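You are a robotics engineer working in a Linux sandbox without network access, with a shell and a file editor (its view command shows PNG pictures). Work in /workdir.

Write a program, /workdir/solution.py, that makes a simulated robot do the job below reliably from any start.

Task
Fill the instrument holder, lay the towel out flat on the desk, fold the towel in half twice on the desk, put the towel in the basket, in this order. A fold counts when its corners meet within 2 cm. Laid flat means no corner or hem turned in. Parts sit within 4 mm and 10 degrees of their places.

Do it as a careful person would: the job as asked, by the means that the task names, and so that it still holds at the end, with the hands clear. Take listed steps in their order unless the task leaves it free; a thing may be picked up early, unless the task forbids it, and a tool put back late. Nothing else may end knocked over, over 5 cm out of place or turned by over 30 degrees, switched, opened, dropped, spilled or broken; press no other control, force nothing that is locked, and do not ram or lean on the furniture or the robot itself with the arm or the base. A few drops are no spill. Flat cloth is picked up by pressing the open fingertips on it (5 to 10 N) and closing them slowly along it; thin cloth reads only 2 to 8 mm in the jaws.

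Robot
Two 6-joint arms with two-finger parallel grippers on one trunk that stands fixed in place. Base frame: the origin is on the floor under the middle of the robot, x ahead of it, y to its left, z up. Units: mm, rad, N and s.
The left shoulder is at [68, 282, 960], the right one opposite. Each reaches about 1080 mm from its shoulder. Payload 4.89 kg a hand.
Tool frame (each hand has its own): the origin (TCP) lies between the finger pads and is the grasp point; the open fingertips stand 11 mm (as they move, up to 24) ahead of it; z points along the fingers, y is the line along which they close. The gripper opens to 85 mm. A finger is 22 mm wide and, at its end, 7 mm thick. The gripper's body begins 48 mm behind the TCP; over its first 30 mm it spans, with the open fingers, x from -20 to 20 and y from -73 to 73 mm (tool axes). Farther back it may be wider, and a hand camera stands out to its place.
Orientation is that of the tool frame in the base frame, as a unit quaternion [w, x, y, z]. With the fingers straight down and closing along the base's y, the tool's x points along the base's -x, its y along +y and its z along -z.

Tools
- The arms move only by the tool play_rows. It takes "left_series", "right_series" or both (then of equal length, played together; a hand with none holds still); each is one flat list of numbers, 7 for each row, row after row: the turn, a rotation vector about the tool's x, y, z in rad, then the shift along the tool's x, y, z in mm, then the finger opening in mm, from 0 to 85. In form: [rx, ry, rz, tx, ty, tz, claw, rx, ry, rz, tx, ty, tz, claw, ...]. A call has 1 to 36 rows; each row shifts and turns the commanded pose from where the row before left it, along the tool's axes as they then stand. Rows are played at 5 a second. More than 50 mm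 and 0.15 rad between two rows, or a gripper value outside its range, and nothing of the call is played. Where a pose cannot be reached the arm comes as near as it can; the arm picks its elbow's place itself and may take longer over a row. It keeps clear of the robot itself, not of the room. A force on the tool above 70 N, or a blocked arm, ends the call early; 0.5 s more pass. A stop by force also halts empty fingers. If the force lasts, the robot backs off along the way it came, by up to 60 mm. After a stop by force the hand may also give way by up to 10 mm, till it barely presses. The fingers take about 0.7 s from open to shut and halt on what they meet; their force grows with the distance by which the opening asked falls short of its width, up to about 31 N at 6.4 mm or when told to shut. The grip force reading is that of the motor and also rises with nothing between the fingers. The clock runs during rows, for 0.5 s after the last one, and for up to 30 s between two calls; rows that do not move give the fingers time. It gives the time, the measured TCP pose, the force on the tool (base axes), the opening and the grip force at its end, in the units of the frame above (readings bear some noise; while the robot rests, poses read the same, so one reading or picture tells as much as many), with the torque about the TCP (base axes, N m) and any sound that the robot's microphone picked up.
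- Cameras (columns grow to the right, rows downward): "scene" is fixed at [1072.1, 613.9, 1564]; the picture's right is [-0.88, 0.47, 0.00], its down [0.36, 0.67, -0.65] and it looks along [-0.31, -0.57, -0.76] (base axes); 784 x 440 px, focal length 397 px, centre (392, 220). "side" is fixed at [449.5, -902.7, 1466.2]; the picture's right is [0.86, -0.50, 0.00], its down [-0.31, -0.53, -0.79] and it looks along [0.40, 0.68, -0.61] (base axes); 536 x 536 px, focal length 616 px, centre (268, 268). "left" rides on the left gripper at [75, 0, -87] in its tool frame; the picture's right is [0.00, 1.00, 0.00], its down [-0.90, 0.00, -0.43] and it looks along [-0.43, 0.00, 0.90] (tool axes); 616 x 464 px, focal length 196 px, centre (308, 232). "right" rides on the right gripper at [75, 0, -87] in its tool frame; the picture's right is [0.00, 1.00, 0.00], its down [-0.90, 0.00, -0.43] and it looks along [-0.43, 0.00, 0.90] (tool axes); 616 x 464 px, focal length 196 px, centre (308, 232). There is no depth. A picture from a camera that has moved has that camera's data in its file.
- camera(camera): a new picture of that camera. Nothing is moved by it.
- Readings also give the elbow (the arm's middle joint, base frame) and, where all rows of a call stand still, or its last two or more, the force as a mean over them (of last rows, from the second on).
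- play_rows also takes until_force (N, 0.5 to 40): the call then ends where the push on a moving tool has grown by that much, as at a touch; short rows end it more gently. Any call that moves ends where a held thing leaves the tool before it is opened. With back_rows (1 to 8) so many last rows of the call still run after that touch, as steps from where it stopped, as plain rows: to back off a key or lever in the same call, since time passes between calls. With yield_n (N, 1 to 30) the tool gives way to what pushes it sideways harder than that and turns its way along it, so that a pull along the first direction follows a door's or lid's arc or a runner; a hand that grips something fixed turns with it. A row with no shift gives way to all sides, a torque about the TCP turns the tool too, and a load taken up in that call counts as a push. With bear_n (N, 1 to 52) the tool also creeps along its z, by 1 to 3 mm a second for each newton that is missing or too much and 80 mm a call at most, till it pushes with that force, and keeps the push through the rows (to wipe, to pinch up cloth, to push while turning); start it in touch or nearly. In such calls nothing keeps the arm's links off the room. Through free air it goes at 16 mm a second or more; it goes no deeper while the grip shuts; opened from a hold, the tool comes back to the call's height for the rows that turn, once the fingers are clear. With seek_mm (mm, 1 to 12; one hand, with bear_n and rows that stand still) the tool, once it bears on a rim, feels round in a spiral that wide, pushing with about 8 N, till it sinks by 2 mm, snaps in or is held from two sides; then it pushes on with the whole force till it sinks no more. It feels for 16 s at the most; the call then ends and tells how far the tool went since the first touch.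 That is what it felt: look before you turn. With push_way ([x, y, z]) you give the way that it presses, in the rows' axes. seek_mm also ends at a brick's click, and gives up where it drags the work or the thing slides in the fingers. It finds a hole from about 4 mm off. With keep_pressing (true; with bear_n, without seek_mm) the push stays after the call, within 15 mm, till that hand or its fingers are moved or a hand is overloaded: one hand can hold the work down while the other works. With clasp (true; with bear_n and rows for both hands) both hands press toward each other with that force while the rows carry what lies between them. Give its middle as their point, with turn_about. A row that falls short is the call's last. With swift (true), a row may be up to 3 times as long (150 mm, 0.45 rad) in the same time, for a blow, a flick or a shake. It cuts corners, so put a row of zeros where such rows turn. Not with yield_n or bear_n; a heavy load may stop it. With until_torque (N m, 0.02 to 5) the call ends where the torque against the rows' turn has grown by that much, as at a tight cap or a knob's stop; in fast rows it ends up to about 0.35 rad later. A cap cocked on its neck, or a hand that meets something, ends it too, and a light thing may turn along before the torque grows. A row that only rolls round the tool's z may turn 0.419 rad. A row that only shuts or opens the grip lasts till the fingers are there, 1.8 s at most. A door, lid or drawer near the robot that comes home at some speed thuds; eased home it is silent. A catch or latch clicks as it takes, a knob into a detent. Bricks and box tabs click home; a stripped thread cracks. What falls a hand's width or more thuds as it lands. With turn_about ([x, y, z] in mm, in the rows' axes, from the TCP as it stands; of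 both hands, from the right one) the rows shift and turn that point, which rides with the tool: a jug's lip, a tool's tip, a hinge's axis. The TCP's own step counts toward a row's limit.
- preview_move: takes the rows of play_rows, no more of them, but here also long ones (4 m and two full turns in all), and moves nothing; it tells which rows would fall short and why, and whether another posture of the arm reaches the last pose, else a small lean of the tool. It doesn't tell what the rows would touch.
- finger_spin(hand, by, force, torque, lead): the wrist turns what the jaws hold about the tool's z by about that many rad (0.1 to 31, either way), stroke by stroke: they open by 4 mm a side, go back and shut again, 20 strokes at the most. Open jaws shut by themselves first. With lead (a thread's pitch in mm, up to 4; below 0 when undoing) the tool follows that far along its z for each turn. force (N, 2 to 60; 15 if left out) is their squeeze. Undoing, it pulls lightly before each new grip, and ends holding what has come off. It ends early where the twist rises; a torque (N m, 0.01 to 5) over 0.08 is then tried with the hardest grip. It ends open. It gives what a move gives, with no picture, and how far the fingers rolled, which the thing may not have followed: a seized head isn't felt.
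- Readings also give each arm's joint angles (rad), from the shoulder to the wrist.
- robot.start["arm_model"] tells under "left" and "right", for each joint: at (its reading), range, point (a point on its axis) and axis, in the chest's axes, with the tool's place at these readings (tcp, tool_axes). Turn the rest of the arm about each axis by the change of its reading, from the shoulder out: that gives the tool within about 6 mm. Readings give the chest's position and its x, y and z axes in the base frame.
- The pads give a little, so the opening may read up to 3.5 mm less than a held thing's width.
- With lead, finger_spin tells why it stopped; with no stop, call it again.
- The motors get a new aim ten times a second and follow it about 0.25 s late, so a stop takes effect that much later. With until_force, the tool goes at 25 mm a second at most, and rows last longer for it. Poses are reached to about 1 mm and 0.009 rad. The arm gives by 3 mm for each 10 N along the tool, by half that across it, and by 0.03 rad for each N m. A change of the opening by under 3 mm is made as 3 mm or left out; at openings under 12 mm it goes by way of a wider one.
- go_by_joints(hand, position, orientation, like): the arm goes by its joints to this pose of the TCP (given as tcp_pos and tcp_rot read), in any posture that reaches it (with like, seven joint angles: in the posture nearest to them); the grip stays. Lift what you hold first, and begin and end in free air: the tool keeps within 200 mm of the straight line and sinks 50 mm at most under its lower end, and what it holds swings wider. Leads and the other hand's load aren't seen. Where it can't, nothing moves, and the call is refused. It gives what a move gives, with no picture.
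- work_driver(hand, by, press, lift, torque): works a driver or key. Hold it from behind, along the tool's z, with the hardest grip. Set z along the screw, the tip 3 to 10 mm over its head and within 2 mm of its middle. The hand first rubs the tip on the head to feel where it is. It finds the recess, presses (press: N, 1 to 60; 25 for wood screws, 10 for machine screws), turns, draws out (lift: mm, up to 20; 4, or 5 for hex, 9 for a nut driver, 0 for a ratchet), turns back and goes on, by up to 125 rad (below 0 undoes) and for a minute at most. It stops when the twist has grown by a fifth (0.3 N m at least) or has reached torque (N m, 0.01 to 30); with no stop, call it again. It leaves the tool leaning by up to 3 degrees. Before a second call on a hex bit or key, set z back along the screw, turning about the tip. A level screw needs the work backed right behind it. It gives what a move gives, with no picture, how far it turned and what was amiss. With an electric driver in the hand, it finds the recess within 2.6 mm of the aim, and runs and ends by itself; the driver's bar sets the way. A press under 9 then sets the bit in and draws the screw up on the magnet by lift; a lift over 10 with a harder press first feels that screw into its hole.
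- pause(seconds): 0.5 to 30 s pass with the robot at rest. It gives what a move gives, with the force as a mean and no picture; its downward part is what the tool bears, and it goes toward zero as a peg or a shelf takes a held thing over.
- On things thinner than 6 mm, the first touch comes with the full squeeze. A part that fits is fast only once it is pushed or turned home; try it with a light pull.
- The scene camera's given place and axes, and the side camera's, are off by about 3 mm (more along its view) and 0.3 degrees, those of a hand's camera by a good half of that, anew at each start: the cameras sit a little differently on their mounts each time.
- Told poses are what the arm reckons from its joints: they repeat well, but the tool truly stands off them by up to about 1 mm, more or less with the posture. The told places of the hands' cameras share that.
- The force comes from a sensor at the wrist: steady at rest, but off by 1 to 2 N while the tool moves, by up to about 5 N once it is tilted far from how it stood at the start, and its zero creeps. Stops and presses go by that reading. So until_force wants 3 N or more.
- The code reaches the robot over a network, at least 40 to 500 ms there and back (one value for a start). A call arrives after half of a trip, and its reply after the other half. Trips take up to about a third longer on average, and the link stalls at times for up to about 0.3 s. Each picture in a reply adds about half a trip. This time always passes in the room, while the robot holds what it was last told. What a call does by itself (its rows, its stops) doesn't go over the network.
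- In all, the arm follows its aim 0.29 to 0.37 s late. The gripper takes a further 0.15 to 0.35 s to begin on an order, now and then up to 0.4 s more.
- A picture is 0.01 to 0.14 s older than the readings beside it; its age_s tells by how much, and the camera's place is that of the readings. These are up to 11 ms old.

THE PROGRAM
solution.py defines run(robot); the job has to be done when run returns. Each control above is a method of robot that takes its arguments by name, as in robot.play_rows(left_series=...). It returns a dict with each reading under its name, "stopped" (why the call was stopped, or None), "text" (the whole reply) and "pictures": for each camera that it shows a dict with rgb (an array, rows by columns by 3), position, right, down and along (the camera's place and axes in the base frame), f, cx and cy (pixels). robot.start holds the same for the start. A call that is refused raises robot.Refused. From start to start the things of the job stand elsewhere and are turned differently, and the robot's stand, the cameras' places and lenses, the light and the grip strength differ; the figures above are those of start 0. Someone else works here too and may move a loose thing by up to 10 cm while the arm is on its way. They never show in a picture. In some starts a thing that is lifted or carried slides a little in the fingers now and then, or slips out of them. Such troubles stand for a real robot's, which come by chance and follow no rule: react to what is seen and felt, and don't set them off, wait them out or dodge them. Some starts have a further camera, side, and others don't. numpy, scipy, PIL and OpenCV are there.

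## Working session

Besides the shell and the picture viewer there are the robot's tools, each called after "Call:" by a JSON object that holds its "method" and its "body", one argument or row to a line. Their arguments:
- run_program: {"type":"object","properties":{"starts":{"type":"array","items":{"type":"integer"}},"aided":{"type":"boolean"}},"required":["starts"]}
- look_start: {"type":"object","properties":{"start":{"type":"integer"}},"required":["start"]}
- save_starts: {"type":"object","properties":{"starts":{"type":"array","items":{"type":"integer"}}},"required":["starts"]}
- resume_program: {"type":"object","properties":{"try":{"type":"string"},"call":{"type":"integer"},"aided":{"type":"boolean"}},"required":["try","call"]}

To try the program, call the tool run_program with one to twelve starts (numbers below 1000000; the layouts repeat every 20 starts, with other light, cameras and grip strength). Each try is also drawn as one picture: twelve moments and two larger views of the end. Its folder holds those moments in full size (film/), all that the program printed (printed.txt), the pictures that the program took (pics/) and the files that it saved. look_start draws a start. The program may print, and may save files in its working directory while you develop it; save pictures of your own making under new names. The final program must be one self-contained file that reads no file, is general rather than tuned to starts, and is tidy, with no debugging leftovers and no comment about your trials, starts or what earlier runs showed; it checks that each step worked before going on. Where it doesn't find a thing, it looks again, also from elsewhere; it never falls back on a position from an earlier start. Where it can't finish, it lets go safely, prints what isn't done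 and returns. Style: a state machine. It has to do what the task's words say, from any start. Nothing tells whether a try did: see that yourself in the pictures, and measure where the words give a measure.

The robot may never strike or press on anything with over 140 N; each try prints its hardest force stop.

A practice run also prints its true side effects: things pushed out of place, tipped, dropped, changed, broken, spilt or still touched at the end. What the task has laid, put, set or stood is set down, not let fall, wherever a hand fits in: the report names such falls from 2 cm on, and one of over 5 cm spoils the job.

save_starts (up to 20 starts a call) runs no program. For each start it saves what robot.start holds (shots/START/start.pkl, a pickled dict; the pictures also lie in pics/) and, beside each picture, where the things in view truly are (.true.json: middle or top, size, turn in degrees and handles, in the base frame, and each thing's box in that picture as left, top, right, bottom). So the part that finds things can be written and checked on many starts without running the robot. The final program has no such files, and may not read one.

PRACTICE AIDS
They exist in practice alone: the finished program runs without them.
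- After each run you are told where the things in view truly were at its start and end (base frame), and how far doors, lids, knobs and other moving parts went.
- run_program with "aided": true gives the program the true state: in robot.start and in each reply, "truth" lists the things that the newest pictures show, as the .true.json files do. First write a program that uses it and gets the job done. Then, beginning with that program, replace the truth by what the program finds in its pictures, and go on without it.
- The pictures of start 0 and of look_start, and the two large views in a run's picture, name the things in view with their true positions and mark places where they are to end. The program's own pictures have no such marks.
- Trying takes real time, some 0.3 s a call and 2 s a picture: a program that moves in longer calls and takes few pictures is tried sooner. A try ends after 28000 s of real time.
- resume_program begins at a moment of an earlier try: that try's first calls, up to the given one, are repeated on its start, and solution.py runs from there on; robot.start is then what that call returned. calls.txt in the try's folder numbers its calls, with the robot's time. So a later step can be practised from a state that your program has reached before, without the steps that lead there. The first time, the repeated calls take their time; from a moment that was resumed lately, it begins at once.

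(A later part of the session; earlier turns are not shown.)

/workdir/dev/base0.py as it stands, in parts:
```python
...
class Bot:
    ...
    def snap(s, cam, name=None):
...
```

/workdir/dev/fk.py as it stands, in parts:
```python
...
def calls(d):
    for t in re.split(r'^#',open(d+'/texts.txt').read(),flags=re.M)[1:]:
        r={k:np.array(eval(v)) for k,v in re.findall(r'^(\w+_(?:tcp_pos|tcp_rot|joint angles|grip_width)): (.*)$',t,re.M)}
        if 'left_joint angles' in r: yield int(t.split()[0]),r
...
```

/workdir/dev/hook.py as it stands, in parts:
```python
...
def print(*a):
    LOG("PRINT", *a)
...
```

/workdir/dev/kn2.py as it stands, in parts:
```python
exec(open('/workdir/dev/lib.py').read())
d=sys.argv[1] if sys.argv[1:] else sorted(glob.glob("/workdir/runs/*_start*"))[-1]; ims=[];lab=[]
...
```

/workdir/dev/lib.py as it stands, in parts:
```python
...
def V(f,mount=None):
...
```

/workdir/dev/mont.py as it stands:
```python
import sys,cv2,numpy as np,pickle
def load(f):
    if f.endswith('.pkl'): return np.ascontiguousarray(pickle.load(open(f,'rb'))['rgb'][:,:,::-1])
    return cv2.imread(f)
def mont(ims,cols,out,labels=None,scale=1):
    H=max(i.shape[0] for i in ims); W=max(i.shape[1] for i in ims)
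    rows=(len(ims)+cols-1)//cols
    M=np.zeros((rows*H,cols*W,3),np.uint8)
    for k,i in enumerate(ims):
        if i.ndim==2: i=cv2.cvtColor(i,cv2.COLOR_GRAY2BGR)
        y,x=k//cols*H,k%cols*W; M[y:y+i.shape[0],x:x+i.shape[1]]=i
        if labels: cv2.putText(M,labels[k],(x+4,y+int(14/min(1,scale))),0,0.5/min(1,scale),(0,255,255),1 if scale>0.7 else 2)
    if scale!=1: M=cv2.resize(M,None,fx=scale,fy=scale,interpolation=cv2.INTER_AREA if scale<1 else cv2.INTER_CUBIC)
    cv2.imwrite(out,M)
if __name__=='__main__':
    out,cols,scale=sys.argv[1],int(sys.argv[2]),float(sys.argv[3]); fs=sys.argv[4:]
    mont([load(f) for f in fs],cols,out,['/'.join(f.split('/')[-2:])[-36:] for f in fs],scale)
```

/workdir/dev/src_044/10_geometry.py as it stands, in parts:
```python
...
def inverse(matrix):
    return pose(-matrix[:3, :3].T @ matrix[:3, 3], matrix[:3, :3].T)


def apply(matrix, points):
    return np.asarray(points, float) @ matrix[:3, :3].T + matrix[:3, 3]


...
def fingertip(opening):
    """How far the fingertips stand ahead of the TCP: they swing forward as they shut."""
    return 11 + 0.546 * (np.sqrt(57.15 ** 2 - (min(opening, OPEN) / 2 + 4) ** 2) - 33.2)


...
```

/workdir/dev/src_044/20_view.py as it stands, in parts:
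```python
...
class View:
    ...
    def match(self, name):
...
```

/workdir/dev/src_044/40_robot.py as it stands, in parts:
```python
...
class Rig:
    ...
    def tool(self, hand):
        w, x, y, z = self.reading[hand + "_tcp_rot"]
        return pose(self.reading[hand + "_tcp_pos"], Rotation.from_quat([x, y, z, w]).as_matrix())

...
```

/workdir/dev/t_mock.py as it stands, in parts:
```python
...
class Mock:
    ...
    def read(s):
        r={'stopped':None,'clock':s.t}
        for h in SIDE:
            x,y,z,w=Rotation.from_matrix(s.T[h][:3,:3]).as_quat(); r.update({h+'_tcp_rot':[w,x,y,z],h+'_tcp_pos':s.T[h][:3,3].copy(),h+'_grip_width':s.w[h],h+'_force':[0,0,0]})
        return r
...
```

View /workdir/v/a.png

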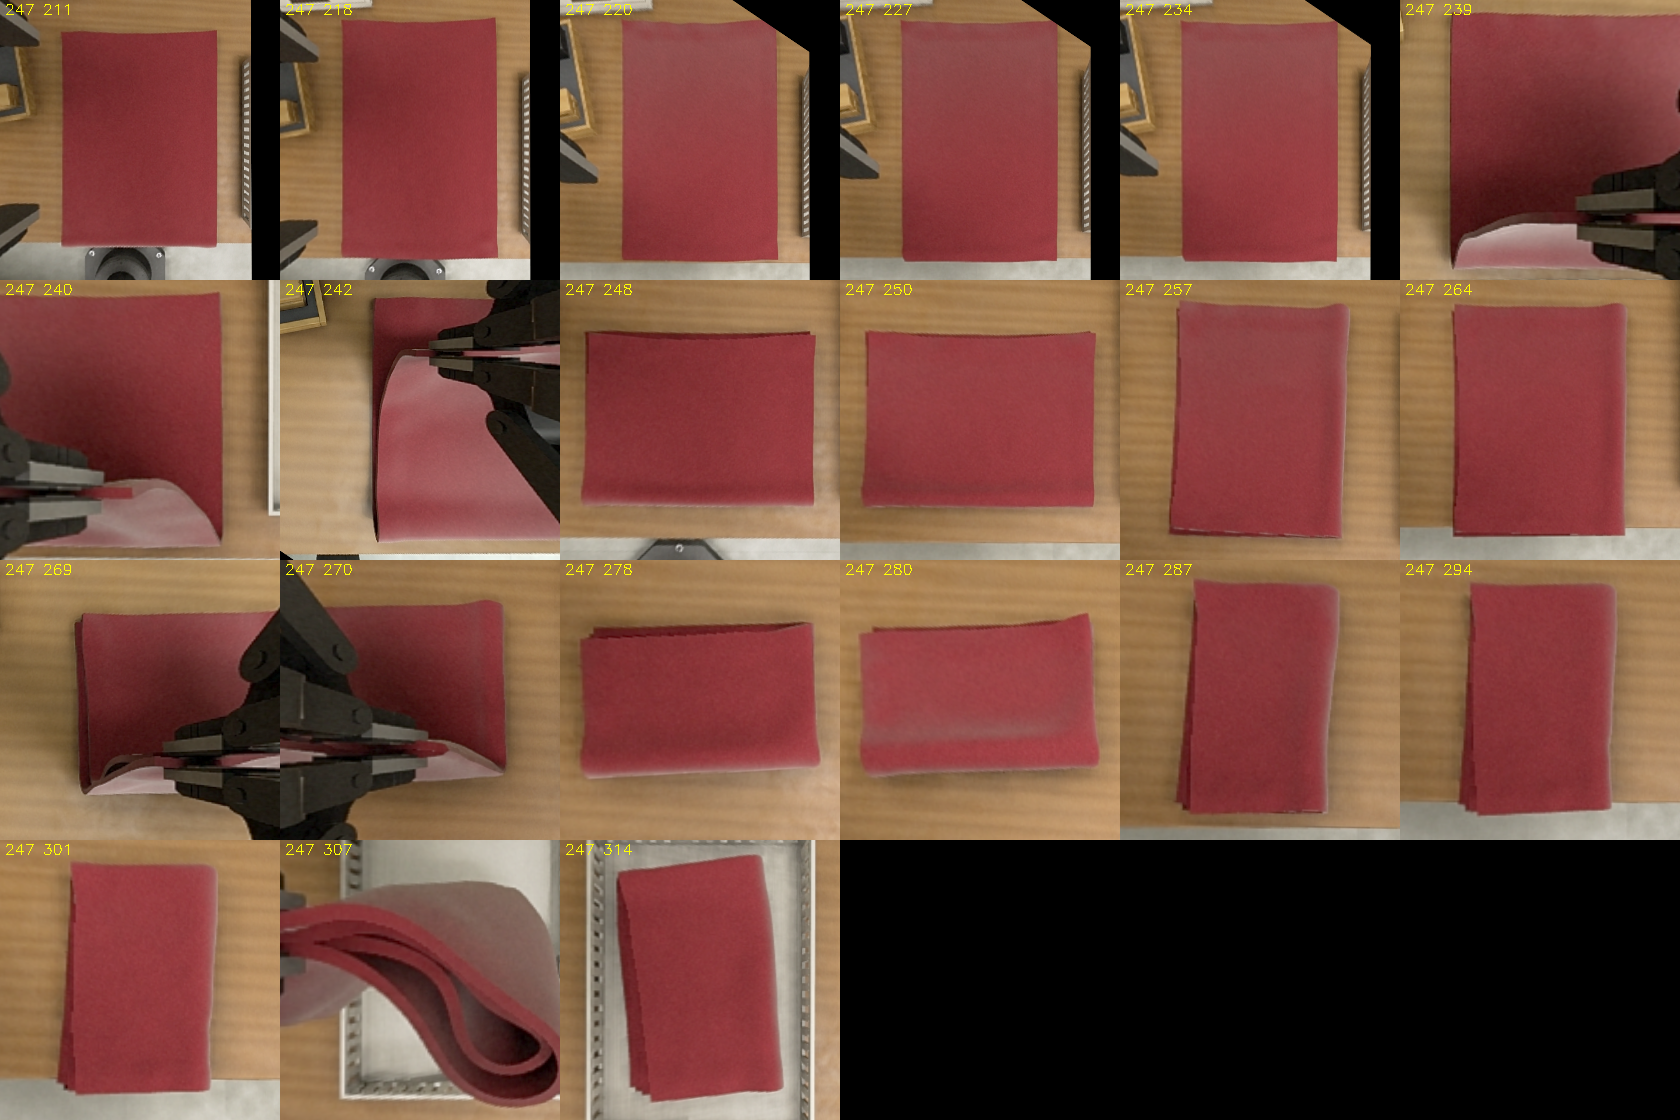

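```bash
cd /workdir; grep -n "lead = " dev/src_02[235]/6*.py; cat > dev/t_f2.py <<'E'
import re,glob,ast,numpy as np
np.set_printoptions(precision=0,suppress=True,linewidth=200)
for d in sorted(glob.glob('/workdir/runs/02[345]_*')):
    try: L=open(d+'/log.txt').read().splitlines()
    except: continue
    for i,l in enumerate(L):
        if not l.startswith('folded? 4'): continue
        def back(p,j,n=1):
            while n:
                j-=1
                if re.match(p,L[j]): n-=1
            return j
        def C(j): return np.array(ast.literal_eval(L[j][L[j].index('(['):])[0])
        try:
            r=back('release at',i); f=back('far',r); c=back('clamped 2',r); s=back('square',c)
            after=C(back(r'.*snap',i)); held=C(back(r'.*snap',f)); before=C(back(r'.*snap',s)); mid=C(back(r'.*snap',back('far',f)))
        except Exception as e: continue
        nums=lambda t:[float(x) for x in re.findall(r'-?\d+\.?\d*',t)]
        R=nums(L[r]); bite=R[3]; tcp=np.array(R[7:10]); far=nums(L[f])[:2]; sq=np.reshape(nums(L[s])[:8],(4,2))
        o=np.argsort(after[:,2]); A=after[o]; Hh=held[o]; B=before[o]
        fin=[j for j in range(i,len(L)) if L[j].startswith('basket?')]; F=C(back(r'.*snap',fin[0]))[o] if fin else A*0
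        print(d[-12:].replace('_start',' '),'bite %.0f'%bite,'near est-true',sq[3,0]-B[2:,0],'in jaws z',Hh[2:,2]-tcp[2]+24,'y',Hh[2:,1]-tcp[1],'far est-true',far[0]-Hh[:2,0],'land-tip',A[2:,0]-tcp[0],'rel x',A[1:,0]-A[0,0],'y',A[1:,1]-A[0,1],'final',F[1:,1]-F[0,1],F[1:,0]-F[0,0])
E
python3 dev/t_f2.py
```

```text
dev/src_022/65_towel_states.py:159:        lead = (-3, -6) if self.layers == 1 else (1, 0)
dev/src_023/65_towel_states.py:161:        lead = (-3, -6) if self.layers == 1 else (1, 0)
dev/src_025/65_towel_states.py:178:        lead = (-3, -6) if self.layers == 1 else (-1, 4)
023 130 bite 15 near est-true [-2.  7.] in jaws z [41. 48.] y [20. 14.] far est-true [6. 2.] land-tip [26. 23.] rel x [ 5. 14. 11.] y [ -1.  -7. -11.] final [ 4. 12.  5.] [ 6. 13. 17.]
023 146 bite 16 near est-true [-7.  3.] in jaws z [35. 44.] y [19. 21.] far est-true [6. 0.] land-tip [22. 20.] rel x [5. 9. 7.] y [-3. -9. -7.] final [4. 8. 3.] [ 4. 15. 15.]
/023 72 bite 17 near est-true [-5.  5.] in jaws z [39. 47.] y [20. 19.] far est-true [6. 0.] land-tip [25. 24.] rel x [ 6. 13. 12.] y [-3. -8. -7.] final [ 6. 13.  9.] [ 4. 16. 17.]
/023 80 bite 16 near est-true [-8.  2.] in jaws z [36. 44.] y [19. 20.] far est-true [7. 1.] land-tip [19. 18.] rel x [ 7. 10.  9.] y [-4. -9. -9.] final [ 7. 11.  8.] [ 6. 14. 18.]
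/023 82 bite 16 near est-true [-6.  3.] in jaws z [35. 43.] y [23. 20.] far est-true [8. 1.] land-tip [25. 23.] rel x [ 7. 13. 11.] y [-3. -6. -6.] final [ 5. 10.  6.] [ 8. 12. 13.]
/023 85 bite 14 near est-true [-7.  0.] in jaws z [33. 39.] y [23. 23.] far est-true [5. 2.] land-tip [14. 12.] rel x [3. 2. 0.] y [-2. -4. -4.] final [7. 5. 1.] [10. 13. 15.]
/023 87 bite 18 near est-true [-3.  4.] in jaws z [44. 51.] y [18. 17.] far est-true [6. 1.] land-tip [29. 22.] rel x [ 5. 11.  4.] y [-1. -4. -4.] final [ 2.  8. -2.] [2. 8. 8.]
/023 91 bite 14 near est-true [-5.  1.] in jaws z [38. 44.] y [15. 18.] far est-true [-0. -3.] land-tip [16. 13.] rel x [3. 4. 1.] y [-1. -5. -4.] final [5. 7. 2.] [ 7. 12. 10.]
/023 96 bite 17 near est-true [-5.  1.] in jaws z [40. 45.] y [20. 20.] far est-true [3. 1.] land-tip [28. 25.] rel x [ 3. 10.  7.] y [-2. -7. -5.] final [1. 9. 5.] [ 0.  9. 10.]
/023 97 bite 15 near est-true [-5.  2.] in jaws z [36. 42.] y [23. 21.] far est-true [2. 0.] land-tip [19. 15.] rel x [3. 7. 3.] y [ 0. -3. -5.] final [4. 8. 2.] [ 3.  9. 10.]
/023 99 bite 16 near est-true [-6.  1.] in jaws z [40. 46.] y [20. 23.] far est-true [5. 1.] land-tip [16. 11.] rel x [ 4.  2. -3.] y [-3. -5. -1.] final [  2.  -2. -11.] [0. 9. 6.]
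024 101 bite 17 near est-true [0. 6.] in jaws z [44. 48.] y [24. 26.] far est-true [6. 1.] land-tip [31. 22.] rel x [5. 9. 0.] y [-1.  0.  2.] final [ 3.  5. -6.] [0. 1. 1.]
024 102 bite 19 near est-true [-3.  3.] in jaws z [41. 47.] y [20. 20.] far est-true [7. 2.] land-tip [29. 20.] rel x [ 5.  8. -1.] y [0. 1. 3.] final [ 1.  3. -9.] [-1.  0. -1.]
024 103 bite 20 near est-true [-7.  0.] in jaws z [37. 43.] y [13. 15.] far est-true [-2. -5.] land-tip [15. 12.] rel x [ 4. -6. -9.] y [-4. -1.  1.] final [  7.  -3. -11.] [13. 11.  8.]
024 104 bite 18 near est-true [0. 6.] in jaws z [44. 47.] y [22. 21.] far est-true [6. 2.] land-tip [29. 24.] rel x [ 4. 10.  5.] y [-2. -1. -2.] final [2. 6. 1.] [3. 6. 7.]
024 105 bite 18 near est-true [-5.  2.] in jaws z [38. 44.] y [19. 21.] far est-true [4. 1.] land-tip [23. 21.] rel x [4. 8. 6.] y [-2. -3. -3.] final [0. 4. 0.] [0. 2. 2.]
024 107 bite 19 near est-true [-1.  6.] in jaws z [44. 49.] y [19. 19.] far est-true [4. 0.] land-tip [29. 23.] rel x [4. 9. 3.] y [ 0.  0. -1.] final [ 5.  7. -1.] [0. 0. 0.]
024 108 bite 20 near est-true [-5.  4.] in jaws z [37. 46.] y [17. 17.] far est-true [7. 2.] land-tip [25. 24.] rel x [5. 9. 8.] y [-2. -5. -3.] final [ 4. 10.  6.] [ 9. 13. 13.]
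024 109 bite 18 near est-true [ 5. 14.] in jaws z [52. 44.] y [ 15. -11.] far est-true [7. 3.] land-tip [32. 33.] rel x [ 5. 18. 19.] y [16. 22. -7.] final [0. 0. 0.] [0. 0. 0.]
024 109 bite 19 near est-true [-2.  6.] in jaws z [42. 49.] y [16. 15.] far est-true [6. 2.] land-tip [30. 25.] rel x [ 5. 13.  8.] y [-1. -2. -4.] final [0. 0. 0.] [0. 0. 0.]
024 112 bite 19 near est-true [-1.  3.] in jaws z [43. 46.] y [23. 25.] far est-true [5. 2.] land-tip [28. 20.] rel x [ 3.  4. -4.] y [0. 2. 5.] final [  1.  -1. -12.] [ 0. -1. -3.]
024 116 bite 20 near est-true [-2.  6.] in jaws z [41. 50.] y [20. 18.] far est-true [6. 1.] land-tip [31. 26.] rel x [ 6. 15. 10.] y [ 1. -1. -2.] final [ 6. 12.  6.] [2. 3. 5.]
024 118 bite 20 near est-true [-8. -1.] in jaws z [36. 44.] y [22. 23.] far est-true [6. 2.] land-tip [13. 12.] rel x [ 4. -4. -5.] y [-3.  1.  2.] final [14.  8.  2.] [26. 24. 21.]
025 102 bite 18 near est-true [-3.  3.] in jaws z [42. 45.] y [20. 18.] far est-true [6. 2.] land-tip [11.  9.] rel x [4. 3. 1.] y [1. 3. 1.] final [ 5.  3. -4.] [1. 3. 4.]
025 109 bite 17 near est-true [-5.  3.] in jaws z [38. 45.] y [17. 16.] far est-true [7. 1.] land-tip [22. 18.] rel x [ 7. 11.  7.] y [-2. -1. -3.] final [6. 9. 3.] [2. 3. 7.]
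025 111 bite 21 near est-true [-2.  2.] in jaws z [46. 50.] y [20. 21.] far est-true [5. 0.] land-tip [28. 22.] rel x [5. 9. 3.] y [-2. -1.  1.] final [ 2.  5. -4.] [2. 2. 1.]
025 113 bite 16 near est-true [-6.  2.] in jaws z [38. 46.] y [19. 20.] far est-true [ 5. -0.] land-tip [13. 12.] rel x [ 4. -2. -3.] y [-3. -1.  1.] final [  5.  -3. -10.] [6. 5. 2.]
025 114 bite 19 near est-true [-3.  3.] in jaws z [42. 47.] y [18. 19.] far est-true [5. 1.] land-tip [29. 21.] rel x [ 4.  7. -1.] y [-1.  0.  0.] final [ 5.  7. -5.] [4. 6. 5.]
025 115 bite 18 near est-true [-3.  6.] in jaws z [41. 48.] y [20. 18.] far est-true [9. 0.] land-tip [26. 24.] rel x [ 8. 12. 10.] y [-1. -2. -2.] final [5. 8. 5.] [2. 5. 6.]
025 117 bite 17 near est-true [-7.  1.] in jaws z [38. 45.] y [21. 23.] far est-true [5. 1.] land-tip [13. 11.] rel x [ 4.  0. -2.] y [-3. -1.  1.] final [ 4.  1. -6.] [5. 7. 6.]
025 118 bite 18 near est-true [-4.  3.] in jaws z [39. 45.] y [18. 17.] far est-true [6. 2.] land-tip [23. 16.] rel x [4. 7. 0.] y [2. 2. 3.] final [0. 0. 0.] [0. 0. 0.]
025 119 bite 18 near est-true [-6.  1.] in jaws z [39. 43.] y [18. 16.] far est-true [7. 1.] land-tip [14. 12.] rel x [6. 3. 1.] y [-4. -3. -5.] final [ 4.  2. -2.] [ 7. 11. 14.]
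025 120 bite 18 near est-true [-10.   1.] in jaws z [36. 45.] y [15. 16.] far est-true [10.  2.] land-tip [11. 10.] rel x [9. 3. 2.] y [-4. -5. -6.] final [ 7.  2. -1.] [ 3. 12. 13.]
025 121 bite 17 near est-true [-8.  0.] in jaws z [34. 41.] y [20. 21.] far est-true [6. 2.] land-tip [18. 18.] rel x [6. 7. 7.] y [-5. -4. -3.] final [7. 6. 5.] [ 9. 10. 10.]
025 123 bite 19 near est-true [-6.  2.] in jaws z [39. 46.] y [18. 20.] far est-true [4. 0.] land-tip [25. 22.] rel x [4. 7. 4.] y [-4. -5. -3.] final [7. 9. 4.] [13. 18. 16.]
```

```bash
cd /workdir; cat > dev/t_f2.py <<'E'
exec(open('/workdir/dev/lib.py').read())
import re,ast
np.set_printoptions(precision=0,suppress=True,linewidth=200)
rows=[]
for d in sorted(glob.glob('/workdir/runs/02[345]_*')):
    try: L=open(d+'/log.txt').read().splitlines()
    except: continue
    TX=open(d+'/texts.txt').read()
    for i,l in enumerate(L):
        if not l.startswith('folded? 4'): continue
        def back(p,j,n=1):
            while n:
                j-=1
                if re.match(p,L[j]): n-=1
            return j
        def C(j): return np.array(ast.literal_eval(L[j][L[j].index('(['):])[0])
        try:
            r=back('release at',i); f=back('far',r); c=back('clamped 2',r); s=back('square',c)
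            after=C(back(r'.*snap',i)); held=C(back(r'.*snap',f)); before=C(back(r'.*snap',s))
        except Exception as e: continue
        nums=lambda t:[float(x) for x in re.findall(r'-?\d+\.?\d*',t)]
        v=V(d+'/'+L[back(r'.*snap.*left',f)].split()[2]+'.pkl'); lean=np.arcsin(v.tool[0,2])
        R=nums(L[r]); bite=R[3]; tcp=np.array(R[7:10]); far=nums(L[f]); sq=np.reshape(nums(L[s])[:8],(4,2))
        o=np.argsort(after[:,2]); A=after[o]; Hh=held[o]; B=before[o]
        inj=apply(inverse(v.tool),Hh[2:]); tb=fingertip(0)-inj[:,2]; tipx=far[0]-bite
        if abs(inj[1,0]-20)>15: continue
        rows.append((tipx-tcp[0],tb.mean(),A[2:,0].mean()-tipx,R[2],(A[:2,0]-Hh[:2,0]).mean(),far[0]-Hh[:2,0].mean(),bite,(A[2:,0].mean()-A[:2,0].mean())))
        print(d[-12:].replace('_start',' '),'tip-tcp %.0f'%(tipx-tcp[0]),'tipx %.0f y %.0f'%(tipx,tcp[1]),'skew %.3f'%R[2],'bite %.0f'%bite,'true',tb,'land-tip-true',A[2:,0]-tipx-tb,'lower moved',A[:2,0]-Hh[:2,0],'rel %.0f'%rows[-1][-1],'z',A[:,2])
np.set_printoptions(precision=2); R=np.array(rows); print(R.mean(0),R.std(0))
X=np.c_[R[:,[0,1,3]],np.ones(len(R))]; k=np.linalg.lstsq(X,R[:,2],rcond=None)[0]; print(k,(X@k-R[:,2]).std())
E
python3 dev/t_f2.py
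```

```text
023 130 tip-tcp 1 tipx 848 y -6 skew -0.010 bite 15 true [13. 20.] land-tip-true [12.  2.] lower moved [2. 3.] rel 10 z [743. 748. 755. 764.]
023 146 tip-tcp 0 tipx 844 y -8 skew -0.010 bite 16 true [ 9. 18.] land-tip-true [13.  2.] lower moved [2. 2.] rel 6 z [744. 748. 756. 762.]
/023 72 tip-tcp 1 tipx 845 y -55 skew -0.010 bite 17 true [12. 20.] land-tip-true [12.  3.] lower moved [1. 1.] rel 10 z [743. 748. 755. 763.]
/023 80 tip-tcp -0 tipx 849 y -39 skew 0.010 bite 16 true [ 8. 16.] land-tip-true [11.  2.] lower moved [1. 2.] rel 6 z [743. 749. 759. 765.]
/023 82 tip-tcp 1 tipx 844 y -59 skew -0.020 bite 16 true [ 8. 16.] land-tip-true [15.  5.] lower moved [3. 3.] rel 8 z [743. 749. 755. 766.]
/023 85 tip-tcp 1 tipx 833 y -91 skew -0.010 bite 14 true [ 6. 12.] land-tip-true [ 7. -1.] lower moved [2. 2.] rel -0 z [744. 750. 757. 763.]
/023 87 tip-tcp 0 tipx 833 y -71 skew 0.030 bite 18 true [15. 22.] land-tip-true [13. -1.] lower moved [5. 5.] rel 5 z [743. 750. 756. 764.]
/023 91 tip-tcp 0 tipx 843 y -30 skew 0.020 bite 14 true [ 9. 15.] land-tip-true [ 7. -2.] lower moved [-2. -2.] rel 1 z [743. 749. 758. 763.]
/023 96 tip-tcp 1 tipx 832 y -80 skew 0.000 bite 17 true [13. 18.] land-tip-true [15.  7.] lower moved [4. 5.] rel 7 z [744. 749. 755. 760.]
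/023 97 tip-tcp 1 tipx 844 y -46 skew 0.020 bite 15 true [ 8. 14.] land-tip-true [10. -0.] lower moved [-2. -1.] rel 4 z [743. 749. 757. 767.]
/023 99 tip-tcp 1 tipx 844 y -37 skew 0.010 bite 16 true [12. 18.] land-tip-true [ 3. -8.] lower moved [1. 1.] rel -2 z [743. 748. 759. 763.]
024 101 tip-tcp 1 tipx 843 y -27 skew -0.020 bite 17 true [16. 20.] land-tip-true [14.  1.] lower moved [9. 9.] rel 2 z [743. 748. 755. 761.]
024 102 tip-tcp 1 tipx 842 y -50 skew 0.010 bite 19 true [13. 19.] land-tip-true [15.  0.] lower moved [8. 8.] rel 1 z [743. 748. 758. 762.]
024 103 tip-tcp -1 tipx 837 y 2 skew 0.030 bite 20 true [10. 16.] land-tip-true [ 6. -3.] lower moved [0. 1.] rel -10 z [745. 750. 757. 762.]
024 104 tip-tcp 0 tipx 845 y 6 skew 0.010 bite 18 true [17. 20.] land-tip-true [11.  3.] lower moved [7. 7.] rel 6 z [743. 749. 755. 764.]
024 105 tip-tcp -0 tipx 824 y -88 skew 0.010 bite 18 true [10. 17.] land-tip-true [12.  3.] lower moved [1. 2.] rel 5 z [743. 749. 756. 762.]
024 107 tip-tcp 2 tipx 832 y -73 skew -0.010 bite 19 true [15. 20.] land-tip-true [13.  2.] lower moved [4. 4.] rel 4 z [743. 748. 754. 762.]
024 108 tip-tcp 0 tipx 838 y -59 skew 0.010 bite 20 true [11. 20.] land-tip-true [14.  4.] lower moved [3. 3.] rel 6 z [744. 750. 756. 761.]
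024 109 tip-tcp 0 tipx 846 y 2 skew 0.010 bite 19 true [14. 21.] land-tip-true [15.  3.] lower moved [4. 5.] rel 8 z [743. 751. 756. 765.]
024 112 tip-tcp 1 tipx 843 y -52 skew -0.020 bite 19 true [15. 18.] land-tip-true [13.  2.] lower moved [10. 10.] rel -2 z [743. 748. 754. 761.]
024 116 tip-tcp 1 tipx 832 y -80 skew -0.000 bite 20 true [14. 23.] land-tip-true [16.  2.] lower moved [2. 3.] rel 10 z [743. 749. 753. 760.]
024 118 tip-tcp 0 tipx 832 y -73 skew -0.010 bite 20 true [ 9. 17.] land-tip-true [ 4. -5.] lower moved [2. 2.] rel -6 z [744. 748. 756. 762.]
025 102 tip-tcp 0 tipx 842 y -46 skew 0.030 bite 18 true [13. 16.] land-tip-true [-2. -7.] lower moved [-4. -4.] rel 0 z [743. 749. 756. 765.]
025 109 tip-tcp 0 tipx 848 y 5 skew 0.000 bite 17 true [11. 18.] land-tip-true [12.  1.] lower moved [1. 2.] rel 6 z [743. 748. 758. 763.]
025 111 tip-tcp 0 tipx 836 y -17 skew 0.010 bite 21 true [18. 22.] land-tip-true [10.  0.] lower moved [3. 3.] rel 4 z [743. 748. 753. 759.]
025 113 tip-tcp 1 tipx 846 y -2 skew -0.010 bite 16 true [ 9. 17.] land-tip-true [ 3. -6.] lower moved [2. 1.] rel -4 z [744. 749. 755. 761.]
025 114 tip-tcp 1 tipx 842 y -18 skew 0.010 bite 19 true [15. 20.] land-tip-true [13.  0.] lower moved [7. 7.] rel 1 z [743. 748. 755. 761.]
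025 115 tip-tcp 1 tipx 847 y -36 skew -0.030 bite 18 true [13. 20.] land-tip-true [12.  3.] lower moved [5. 4.] rel 7 z [743. 748. 754. 763.]
025 117 tip-tcp 1 tipx 845 y -39 skew -0.000 bite 17 true [10. 17.] land-tip-true [ 3. -6.] lower moved [1. 1.] rel -3 z [744. 749. 756. 761.]
025 118 tip-tcp 1 tipx 836 y -70 skew 0.010 bite 18 true [11. 17.] land-tip-true [11. -2.] lower moved [3. 3.] rel 2 z [743. 749. 759. 763.]
025 119 tip-tcp 0 tipx 845 y -32 skew -0.000 bite 18 true [11. 15.] land-tip-true [ 2. -4.] lower moved [0. 0.] rel -1 z [743. 749. 756. 766.]
025 120 tip-tcp 0 tipx 849 y -36 skew -0.010 bite 18 true [ 6. 15.] land-tip-true [ 5. -5.] lower moved [0. 1.] rel -2 z [743. 747. 758. 764.]
025 121 tip-tcp 1 tipx 846 y -21 skew -0.010 bite 17 true [ 6. 13.] land-tip-true [11.  4.] lower moved [0. 1.] rel 4 z [743. 750. 755. 763.]
025 123 tip-tcp 0 tipx 844 y -3 skew -0.010 bite 19 true [11. 18.] land-tip-true [14.  4.] lower moved [3. 3.] rel 4 z [744. 748. 757. 762.]
[ 0.54 14.68 19.82  0.    2.72  3.19 17.59  2.71] [0.51 2.68 5.65 0.01 2.96 1.72 1.68 4.64]
[ -0.73   1.61 -92.26  -3.32] 3.591121143436832
```

```bash
cd /workdir; wc -l src/*.py; cat src/50_holder.py
```

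```text
    22 src/00_head.py
   212 src/10_geometry.py
   141 src/20_view.py
   353 src/30_rigid.py
   109 src/35_cloth.py
   117 src/40_robot.py
   120 src/45_desk.py
   273 src/50_holder.py
   187 src/60_towel.py
   302 src/65_towel_states.py
    69 src/90_main.py
  1905 total
# ------------------------------------------------------------------- filling the holder

class Grasp:
    """The hand's pose in the part's frame, and the part's turns at which it is taken and seated.

    Without a turn for the seat, the grasp only serves to bring the part to a handier place.
    """

    def __init__(self, hold, width, opening, taken=np.eye(4), seated=None):
        self.hold, self.width, self.opening, self.taken, self.seated = hold, width, opening, taken, seated


class HolderWork:
    """The states in which the left hand sets the instruments into the holder."""
    # Offsets along the tool's x and y at which a pocket is tried, from the middle outwards.
    search = [(0, 0), (0, 0), (1.8, 0), (-1.8, 0), (0, 1.6), (0, -1.6), (3.4, 0), (-3.4, 0), (0, 0)]
    depth = Holder.foam - Holder.floor

    def __init__(self, rig, desk):
        self.rig, self.desk, self.arm = rig, desk, rig.arms["left"]
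        self.number = self.kind = self.grasp = None
        self.gripped = self.held = None  # the part's pose in the tool frame when it was taken, and now
        self.slip = np.zeros(3)          # how it has slid since: down, sideways and round
        self.rest = None                 # a pose in which it would rest on the desk
        self.felt = set()                # numbers of the parts felt to stand on their pocket's floor

    def within_reach(self, place, hold):
        """The hand's pose for a part at this place; at the limit of reach the part tilts a little."""
        return self.arm.leaned(place @ hold, 5, pivot=place[:3, 3] + 8 * UP, most=0.2)

    def ease(self, place, hold, hand, space):
        """A score for holding a part so: it wants reach and room, and little turn of the wrist."""
        goal = place @ hold
        spare, roll, lowest = self.arm.posture(goal)
        if spare < -40 or goal[2, 2] > -0.45 or not self.arm.reaches(self.within_reach(place, hold), 4):
            return -1e3
        points = apply(goal, hand)
        return (space.room(points, 12) - 0.5 * abs(roll) - 10 * abs(goal[2, 1]) + 0.3 * min(spare - 12, 0)
                + min(points[:, 2].min() - self.desk.z, 0) + 0.1 * min(lowest - self.desk.z - 170, 0))

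    def fetches(self, part, space):
        """Scores and grasps, across it or end to end, for a toppled part that cannot be set up at once."""
        kind = part.kind
        ways = [(kind.tip_level + 6, kind.grips[0][2]), (kind.shape.height / 2, kind.shape.height)] * 2
        for quarter, (level, width) in enumerate(ways):
            if part.place[2, 2] < 0.7 and width < OPEN - 10:
                spot, opening = apply(part.place, level * UP), min(OPEN, width + 20)
                above = pose(spot, pointing(heading(part.place[:, 2]) + quarter * np.pi / 2))
                goal = self.arm.leaned(above @ pose((6 - fingertip(width)) * UP), pivot=spot)
                grasp = Grasp(inverse(part.place) @ goal, width, opening)
                yield self.ease(part.place, grasp.hold, hand_points(opening), space) - 22, grasp

    def plan(self, part):
        """The grasp with the most room both at the part and at its pocket."""
        desk, kind = self.desk, part.kind
        ends = ((part.place, Space(desk.things(but=[part.place]))),
                (Holder.seat(desk.holder, self.number), Space(desk.things(but=[part.place, desk.holder]))))
        best = max([(-100, None), *self.fetches(part, ends[0][1])], key=lambda option: option[0])
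        for lean in sorted(np.arange(-0.9, 0.91, 0.15), key=abs):
            if best[0] > 11 - 8 * abs(lean):
                break
            for (yaw, along, width), gap in itertools.product(kind.grips, (24, 12)):
                level = kind.tip_level + 6 * np.cos(lean) + 11 * abs(np.sin(lean))
                hold = pose((along, 0, level), pointing(yaw, lean)) @ pose((0, 0, 6 - fingertip(width)))
                scores = np.array([[self.ease(place @ spin, hold, hand, space) for spin in kind.turns]
                                   for (place, space), more in zip(ends, (gap, 10))
                                   for hand in [hand_points(min(OPEN, width + more))]])
                score = scores.max(1).min() - 8 * abs(lean) + 0.25 * (gap - 24) - 0.3 * along
                if score > best[0]:
                    best = score, Grasp(hold, width, min(OPEN, width + gap),
                                        *(kind.turns[index] for index in scores.argmax(1)))
        if best[1] is None:
            raise Setback("the %s is out of reach" % kind.name)
        LOG("plan", kind.name, best[0], "lean", np.degrees(np.arccos(-0.999999 * best[1].hold[2, 2])), best[1].width, best[1].opening)  #DBG
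        return best[1]

    def refit(self, part):
        """Update the part's pose from a new picture; returns the hand's pose for taking it."""
        place, agreement = fit_pose([self.rig.look("left")], part.kind.shape, part.place,
                                    np.multiply(part.freedom, (1, 1, 0.2, 0.1, 0.1, 0.6)))
        LOG("refit", part.kind.name, (place - part.place)[:2, 3], agreement, "err", ERR(part.kind, place))  #DBG
        if agreement < 0.5:
            raise Setback("the %s is not where it was" % part.kind.name)
        part.place = place
        goal = place @ self.grasp.taken @ self.grasp.hold
        lowest = apply(goal, hand_points(self.grasp.width))[:, 2].min()
        return shifted(goal, UP * max(self.desk.z + 2 - lowest, 0))

    def pick(self, _):
        """State: take the next part in the order of the card."""
        rig, desk = self.rig, self.desk
        wanted = [(number, part) for number, kind in enumerate(Holder.kinds) if number not in desk.filled
                  for part in desk.loose if part.kind is kind]
        if not wanted:
            return "check holder"
        # A part that lies on the holder goes first, as it may cover a pocket.
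        self.number, part = min(wanted, key=lambda pair: (
            not pair[1].freedom[2], pair[0], dist(pair[1].middle, desk.holder[:3, 3])))
        self.kind, self.held = part.kind, None
        self.grasp = grasp = self.plan(part)
        rig.claw["left"] = grasp.opening
        goal = part.place @ grasp.taken @ grasp.hold
        rig.travel({"left": at_height(goal, desk.z + 145)}, desk.z + 145)
        goal = self.refit(part)
        if rig.go("left", at_height(goal, desk.z + 135), goal, until_force=8, still=1):
            raise Setback("the fingers met something on the way to the %s" % part.kind.name)
        rig.go("left", self.refit(part))
        rig.jaws(["left"], grasp.width - 4, rows=2)
        rig.jaws(["left"], 0.0)
        if not -5 < rig.width("left") - grasp.width < 4:
            raise Setback("the jaws did not close on the %s" % part.kind.name)
        seen, planned = inverse(rig.tool("left")) @ part.place @ grasp.taken, inverse(grasp.hold)
        self.gripped = pose((seen[0, 3], planned[1, 3], seen[2, 3]), planned)  # the jaws centre and square it
        self.held, self.slip = self.gripped, np.zeros(3)
        desk.loose.remove(part)
        if grasp.seated is None:  # it is most easily set up when it lies across the arm's reach
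            rests = [pose(part.place[:3, 3], upright((0, 0), 0, yaw - heading(part.place[:, 2])) @ part.place)
                     for yaw in (1.7, -2.3)]
            self.rest = min(rests, key=lambda rest: abs(self.arm.posture(rest @ grasp.hold)[1]))
            return "put part aside"
        self.rest = at_height(desk.holder, desk.z) @ grasp.seated
        return "place part"

    def over_pocket(self, height):
        """The hand's pose with the held part's foot so high over the floor of its pocket."""
        seat, hold = Holder.seat(self.desk.holder, self.number) @ self.grasp.seated, inverse(self.held)
        return self.within_reach(seat, hold) @ self.held @ pose(height * UP) @ hold

    def carry(self, goal):
        """Take the held part to the goal slowly and low, round the other things where it can."""
        rig, desk = self.rig, self.desk
        load = np.vstack([hand_points(self.grasp.width), apply(self.held, self.kind.shape.points[::3])])
        space = Space(desk.things() + desk.heap)
        start, middle = rig.route("left", goal, 0)[:2]
        may_slide = self.kind.shape.height - self.kind.tip_level - 3 - self.slip[0]
        best = (np.inf, None)
        for aside in [(0, 0), *circle(60, 8), *circle(130, 8)]:
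            via = shifted(middle, at(aside, 0.0))
            if np.any(aside) and (via[0, 3] < desk.edge + 50 or not self.arm.reaches(via)):
                continue
            way = [blend(a, b, share) for a, b in ((start, via), (via, goal))
                   for share in np.linspace(0, 1, 4 + int(dist(a[:3, 3], b[:3, 3]) / 24))[:-1]] + [goal]
            points = [apply(station, load) for station in way]
            heights = [station[2, 3] + max(space.lift(cloud, 10, max(may_slide, 17)),
                                           desk.z + 25 - cloud[:, 2].min())
                       for station, cloud in zip(way, points)]
            heights = ndimage.maximum_filter1d(heights, 3)
            cost = sum(heights - goal[2, 3] + 20)
            if cost < best[0]:
                best = cost, [at_height(station, z) for station, z in zip(way, heights)]
        rig.go("left", shifted(start, 8 * UP), *best[1], goal, step=26, still=1)

    def aim(self):
        """Look at the holder and at the held part, which may have slid; tells if the holder has moved."""
        view, before = self.rig.look("left"), self.desk.holder
        pads, down = pose(UP * (fingertip(self.grasp.width) - 8)), -view.tool[2, :3]
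        in_camera = inverse(view.camera) @ view.tool

        def slid(numbers):
            return pads @ nudge([*(numbers[0] * down + (numbers[1], 0, 0)), 0, numbers[2], 0]) @ inverse(pads)

        def fit(guess):
            found, agreement = align(
                [view], self.kind.shape, lambda three, _: in_camera @ slid(three + guess) @ self.gripped,
                (1.5, 0.25, 0.01), reaches=(10, 8, 6, 4, 3, 2, 2))
            return agreement - abs(guess - self.slip) @ (0.012, 0.03, 0), tuple(found + guess)

        agreement, numbers = fit(self.slip)
        if agreement < 0.66:  # the rim of a round pocket would pass for a round part that slid sideways
            sideways = (0, 4, -4) if len(self.kind.turns) < ROUND else (0,)
            agreement, numbers = max(map(fit, itertools.product(range(0, 25, 5), sideways, (0,))))
        LOG("in hand", self.kind.name, np.multiply(numbers, (1, 1, 57.3)), agreement, "foot", (slid(numbers) @ self.gripped - self.held)[:3, 3], "err", ERR(self.kind, view.tool @ self.held), ERR(self.kind, view.tool @ slid(numbers) @ self.gripped))  #DBG
        if agreement > 0.45:
            self.slip = np.maximum(numbers, (-1, -5, -1))
            self.held = slid(self.slip) @ self.gripped
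        view.free *= 1 - view.shadow(apply(view.tool @ self.held, self.kind.shape.corners), grow=3)
        self.desk.find_holder([view])
        if agreement < 0.3:
            self.held = slid((15, 0, 0)) @ self.gripped
            raise Setback("the %s has turned in the fingers" % self.kind.name)
        return dist(before[:3, 3], self.desk.holder[:3, 3]) > 5

    def place(self, _):
        """State: carry the part over its pocket, lower it by feel and let go once it sits."""
        rig = self.rig
        for _ in range(3):
            self.carry(self.over_pocket(self.depth + 14))
            if not self.aim():
                break
        rim = self.depth  # a part that has slid down in the fingers meets rim and floor sooner
        for offset in self.search:
            aside = at(self.over_pocket(0)[:2, :2] @ offset, 0.0)
            rig.go("left", shifted(self.over_pocket(self.depth + 4), aside), step=8, until_force=5, still=1)
            rig.go("left", shifted(self.over_pocket(-2), aside), step=2, until_force=4)
            above = rig.where("left")[2] - self.over_pocket(0)[2, 3]
            LOG("insert", self.kind.name, offset, above, rig.force("left"))  #DBG
            if rig.width("left") < self.grasp.width - 7:
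                raise Setback("the %s slipped out of the fingers" % self.kind.name)
            if above < max(9.5, rim - 8):
                break
            rim = max(rim, above)
            rig.go("left", self.over_pocket(self.depth + 12), step=8, still=1)
            self.aim()
        else:
            raise Setback("the %s does not go into its pocket" % self.kind.name)
        rig.jaws(["left"], min(OPEN, self.grasp.width + 10), still=2)
        rig.go("left", shifted(rig.tool("left"), 35 * UP), step=15)
        if above < 2.5 and self.slip[0] < 3:
            self.felt.add(self.number)
        if not self.is_home(self.number):
            raise Setback("the %s rests on the rim of its pocket" % self.kind.name)
        self.desk.filled.add(self.number)
        return "pick part"

    def is_home(self, number):
        """Unless it is known, touch the part's top to tell; a part that stands proud is eased in."""
        if number in self.felt:
            return True
        rig, space, hand = self.rig, Space(self.desk.things()), hand_points(0)
        top = apply(Holder.seat(self.desk.holder, number), UP * Holder.kinds[number].shape.height)
        options = [self.arm.leaned(pose(top + fingertip(0) * UP, pointing(yaw)), 8, pivot=top)
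                   for yaw in np.arange(-2.4, 1.7, 0.4)]
        goal = max(options, key=lambda option: space.room(apply(option, hand[hand[:, 2] < 0]), 15)
                   - np.linalg.norm(rotvec(inverse(option) @ rig.tool("left"))))
        goal = shifted(goal, (top[2] - apply(goal, hand)[:, 2].min()) * UP)
        rig.claw["left"] = 0.0
        rig.travel({"left": shifted(goal, 18 * UP)}, self.desk.z + 140)
        touched = rig.go("left", shifted(goal, -6 * UP), step=3, until_force=4)
        LOG("proud", number, rig.where("left")[2] - goal[2, 3], "room", space.room(apply(goal, hand[hand[:, 2] < 0])))  #DBG
        if rig.where("left")[2] - goal[2, 3] > 3.5:
            rig.go("left", *(shifted(rig.tool("left"), at(aside, 0.0)) for aside in [*circle(4, 12), (0, 0)]),
                   still=5, bear_n=5)
            LOG("proud after easing", number, rig.where("left")[2] - goal[2, 3])  #DBG
        if touched and abs(rig.where("left")[2] - goal[2, 3]) <= 3.5:
            self.felt.add(number)
        rig.go("left", shifted(goal, 35 * UP), step=15)
        return number in self.felt

    def put_aside(self, _):
        """State: take a held part to a free spot of the desk, where it can be grasped afresh."""
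        if self.rig.holds("left") and self.held is not None:
            spot = at(self.desk.free_spot(self.rig.where("left")), self.rest[2, 3] + 25)
            self.carry(pose(spot, self.rest) @ inverse(self.held))
        return "set part down"

    def let_go(self, _):
        """State: set down what the hand holds, and lift the hand clear."""
        rig = self.rig
        if rig.claw["left"] == 0:  # a part that got away may have knocked the others
            self.felt.clear()
        if rig.holds("left"):
            rig.go("left", at_height(rig.tool("left"), self.desk.z + 15), step=5, until_force=5)
        rig.jaws(["left"], min(OPEN, rig.width("left") + 14), still=2)
        rig.go("left", at_height(rig.tool("left"), max(rig.where("left")[2], self.desk.z + 160)))
        return "check holder"

    def check(self, attempt):
        """State: see which pockets hold their part, and where the other parts are."""
        desk = self.desk
        views = desk.sweep(attempt)
        desk.find_holder(views)
        near = desk.circle_holder((1.3, -1.3))
        desk.find_holder(near)
        desk.filled = {number for number in range(len(Holder.kinds))
                       if seated(views[1:2] + near, desk.holder, number)}
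        desk.find_parts(views + near, strays=True)
        if len(desk.filled) == len(Holder.kinds):
            desk.filled = set(filter(self.is_home, desk.filled))
            desk.find_parts(views + near, strays=True)
        missing = [kind.name for number, kind in enumerate(Holder.kinds) if number not in desk.filled]
        if missing and not desk.loose:
            raise Setback("not found: " + ", ".join(missing))
        return "pick part" if missing else "review"
```

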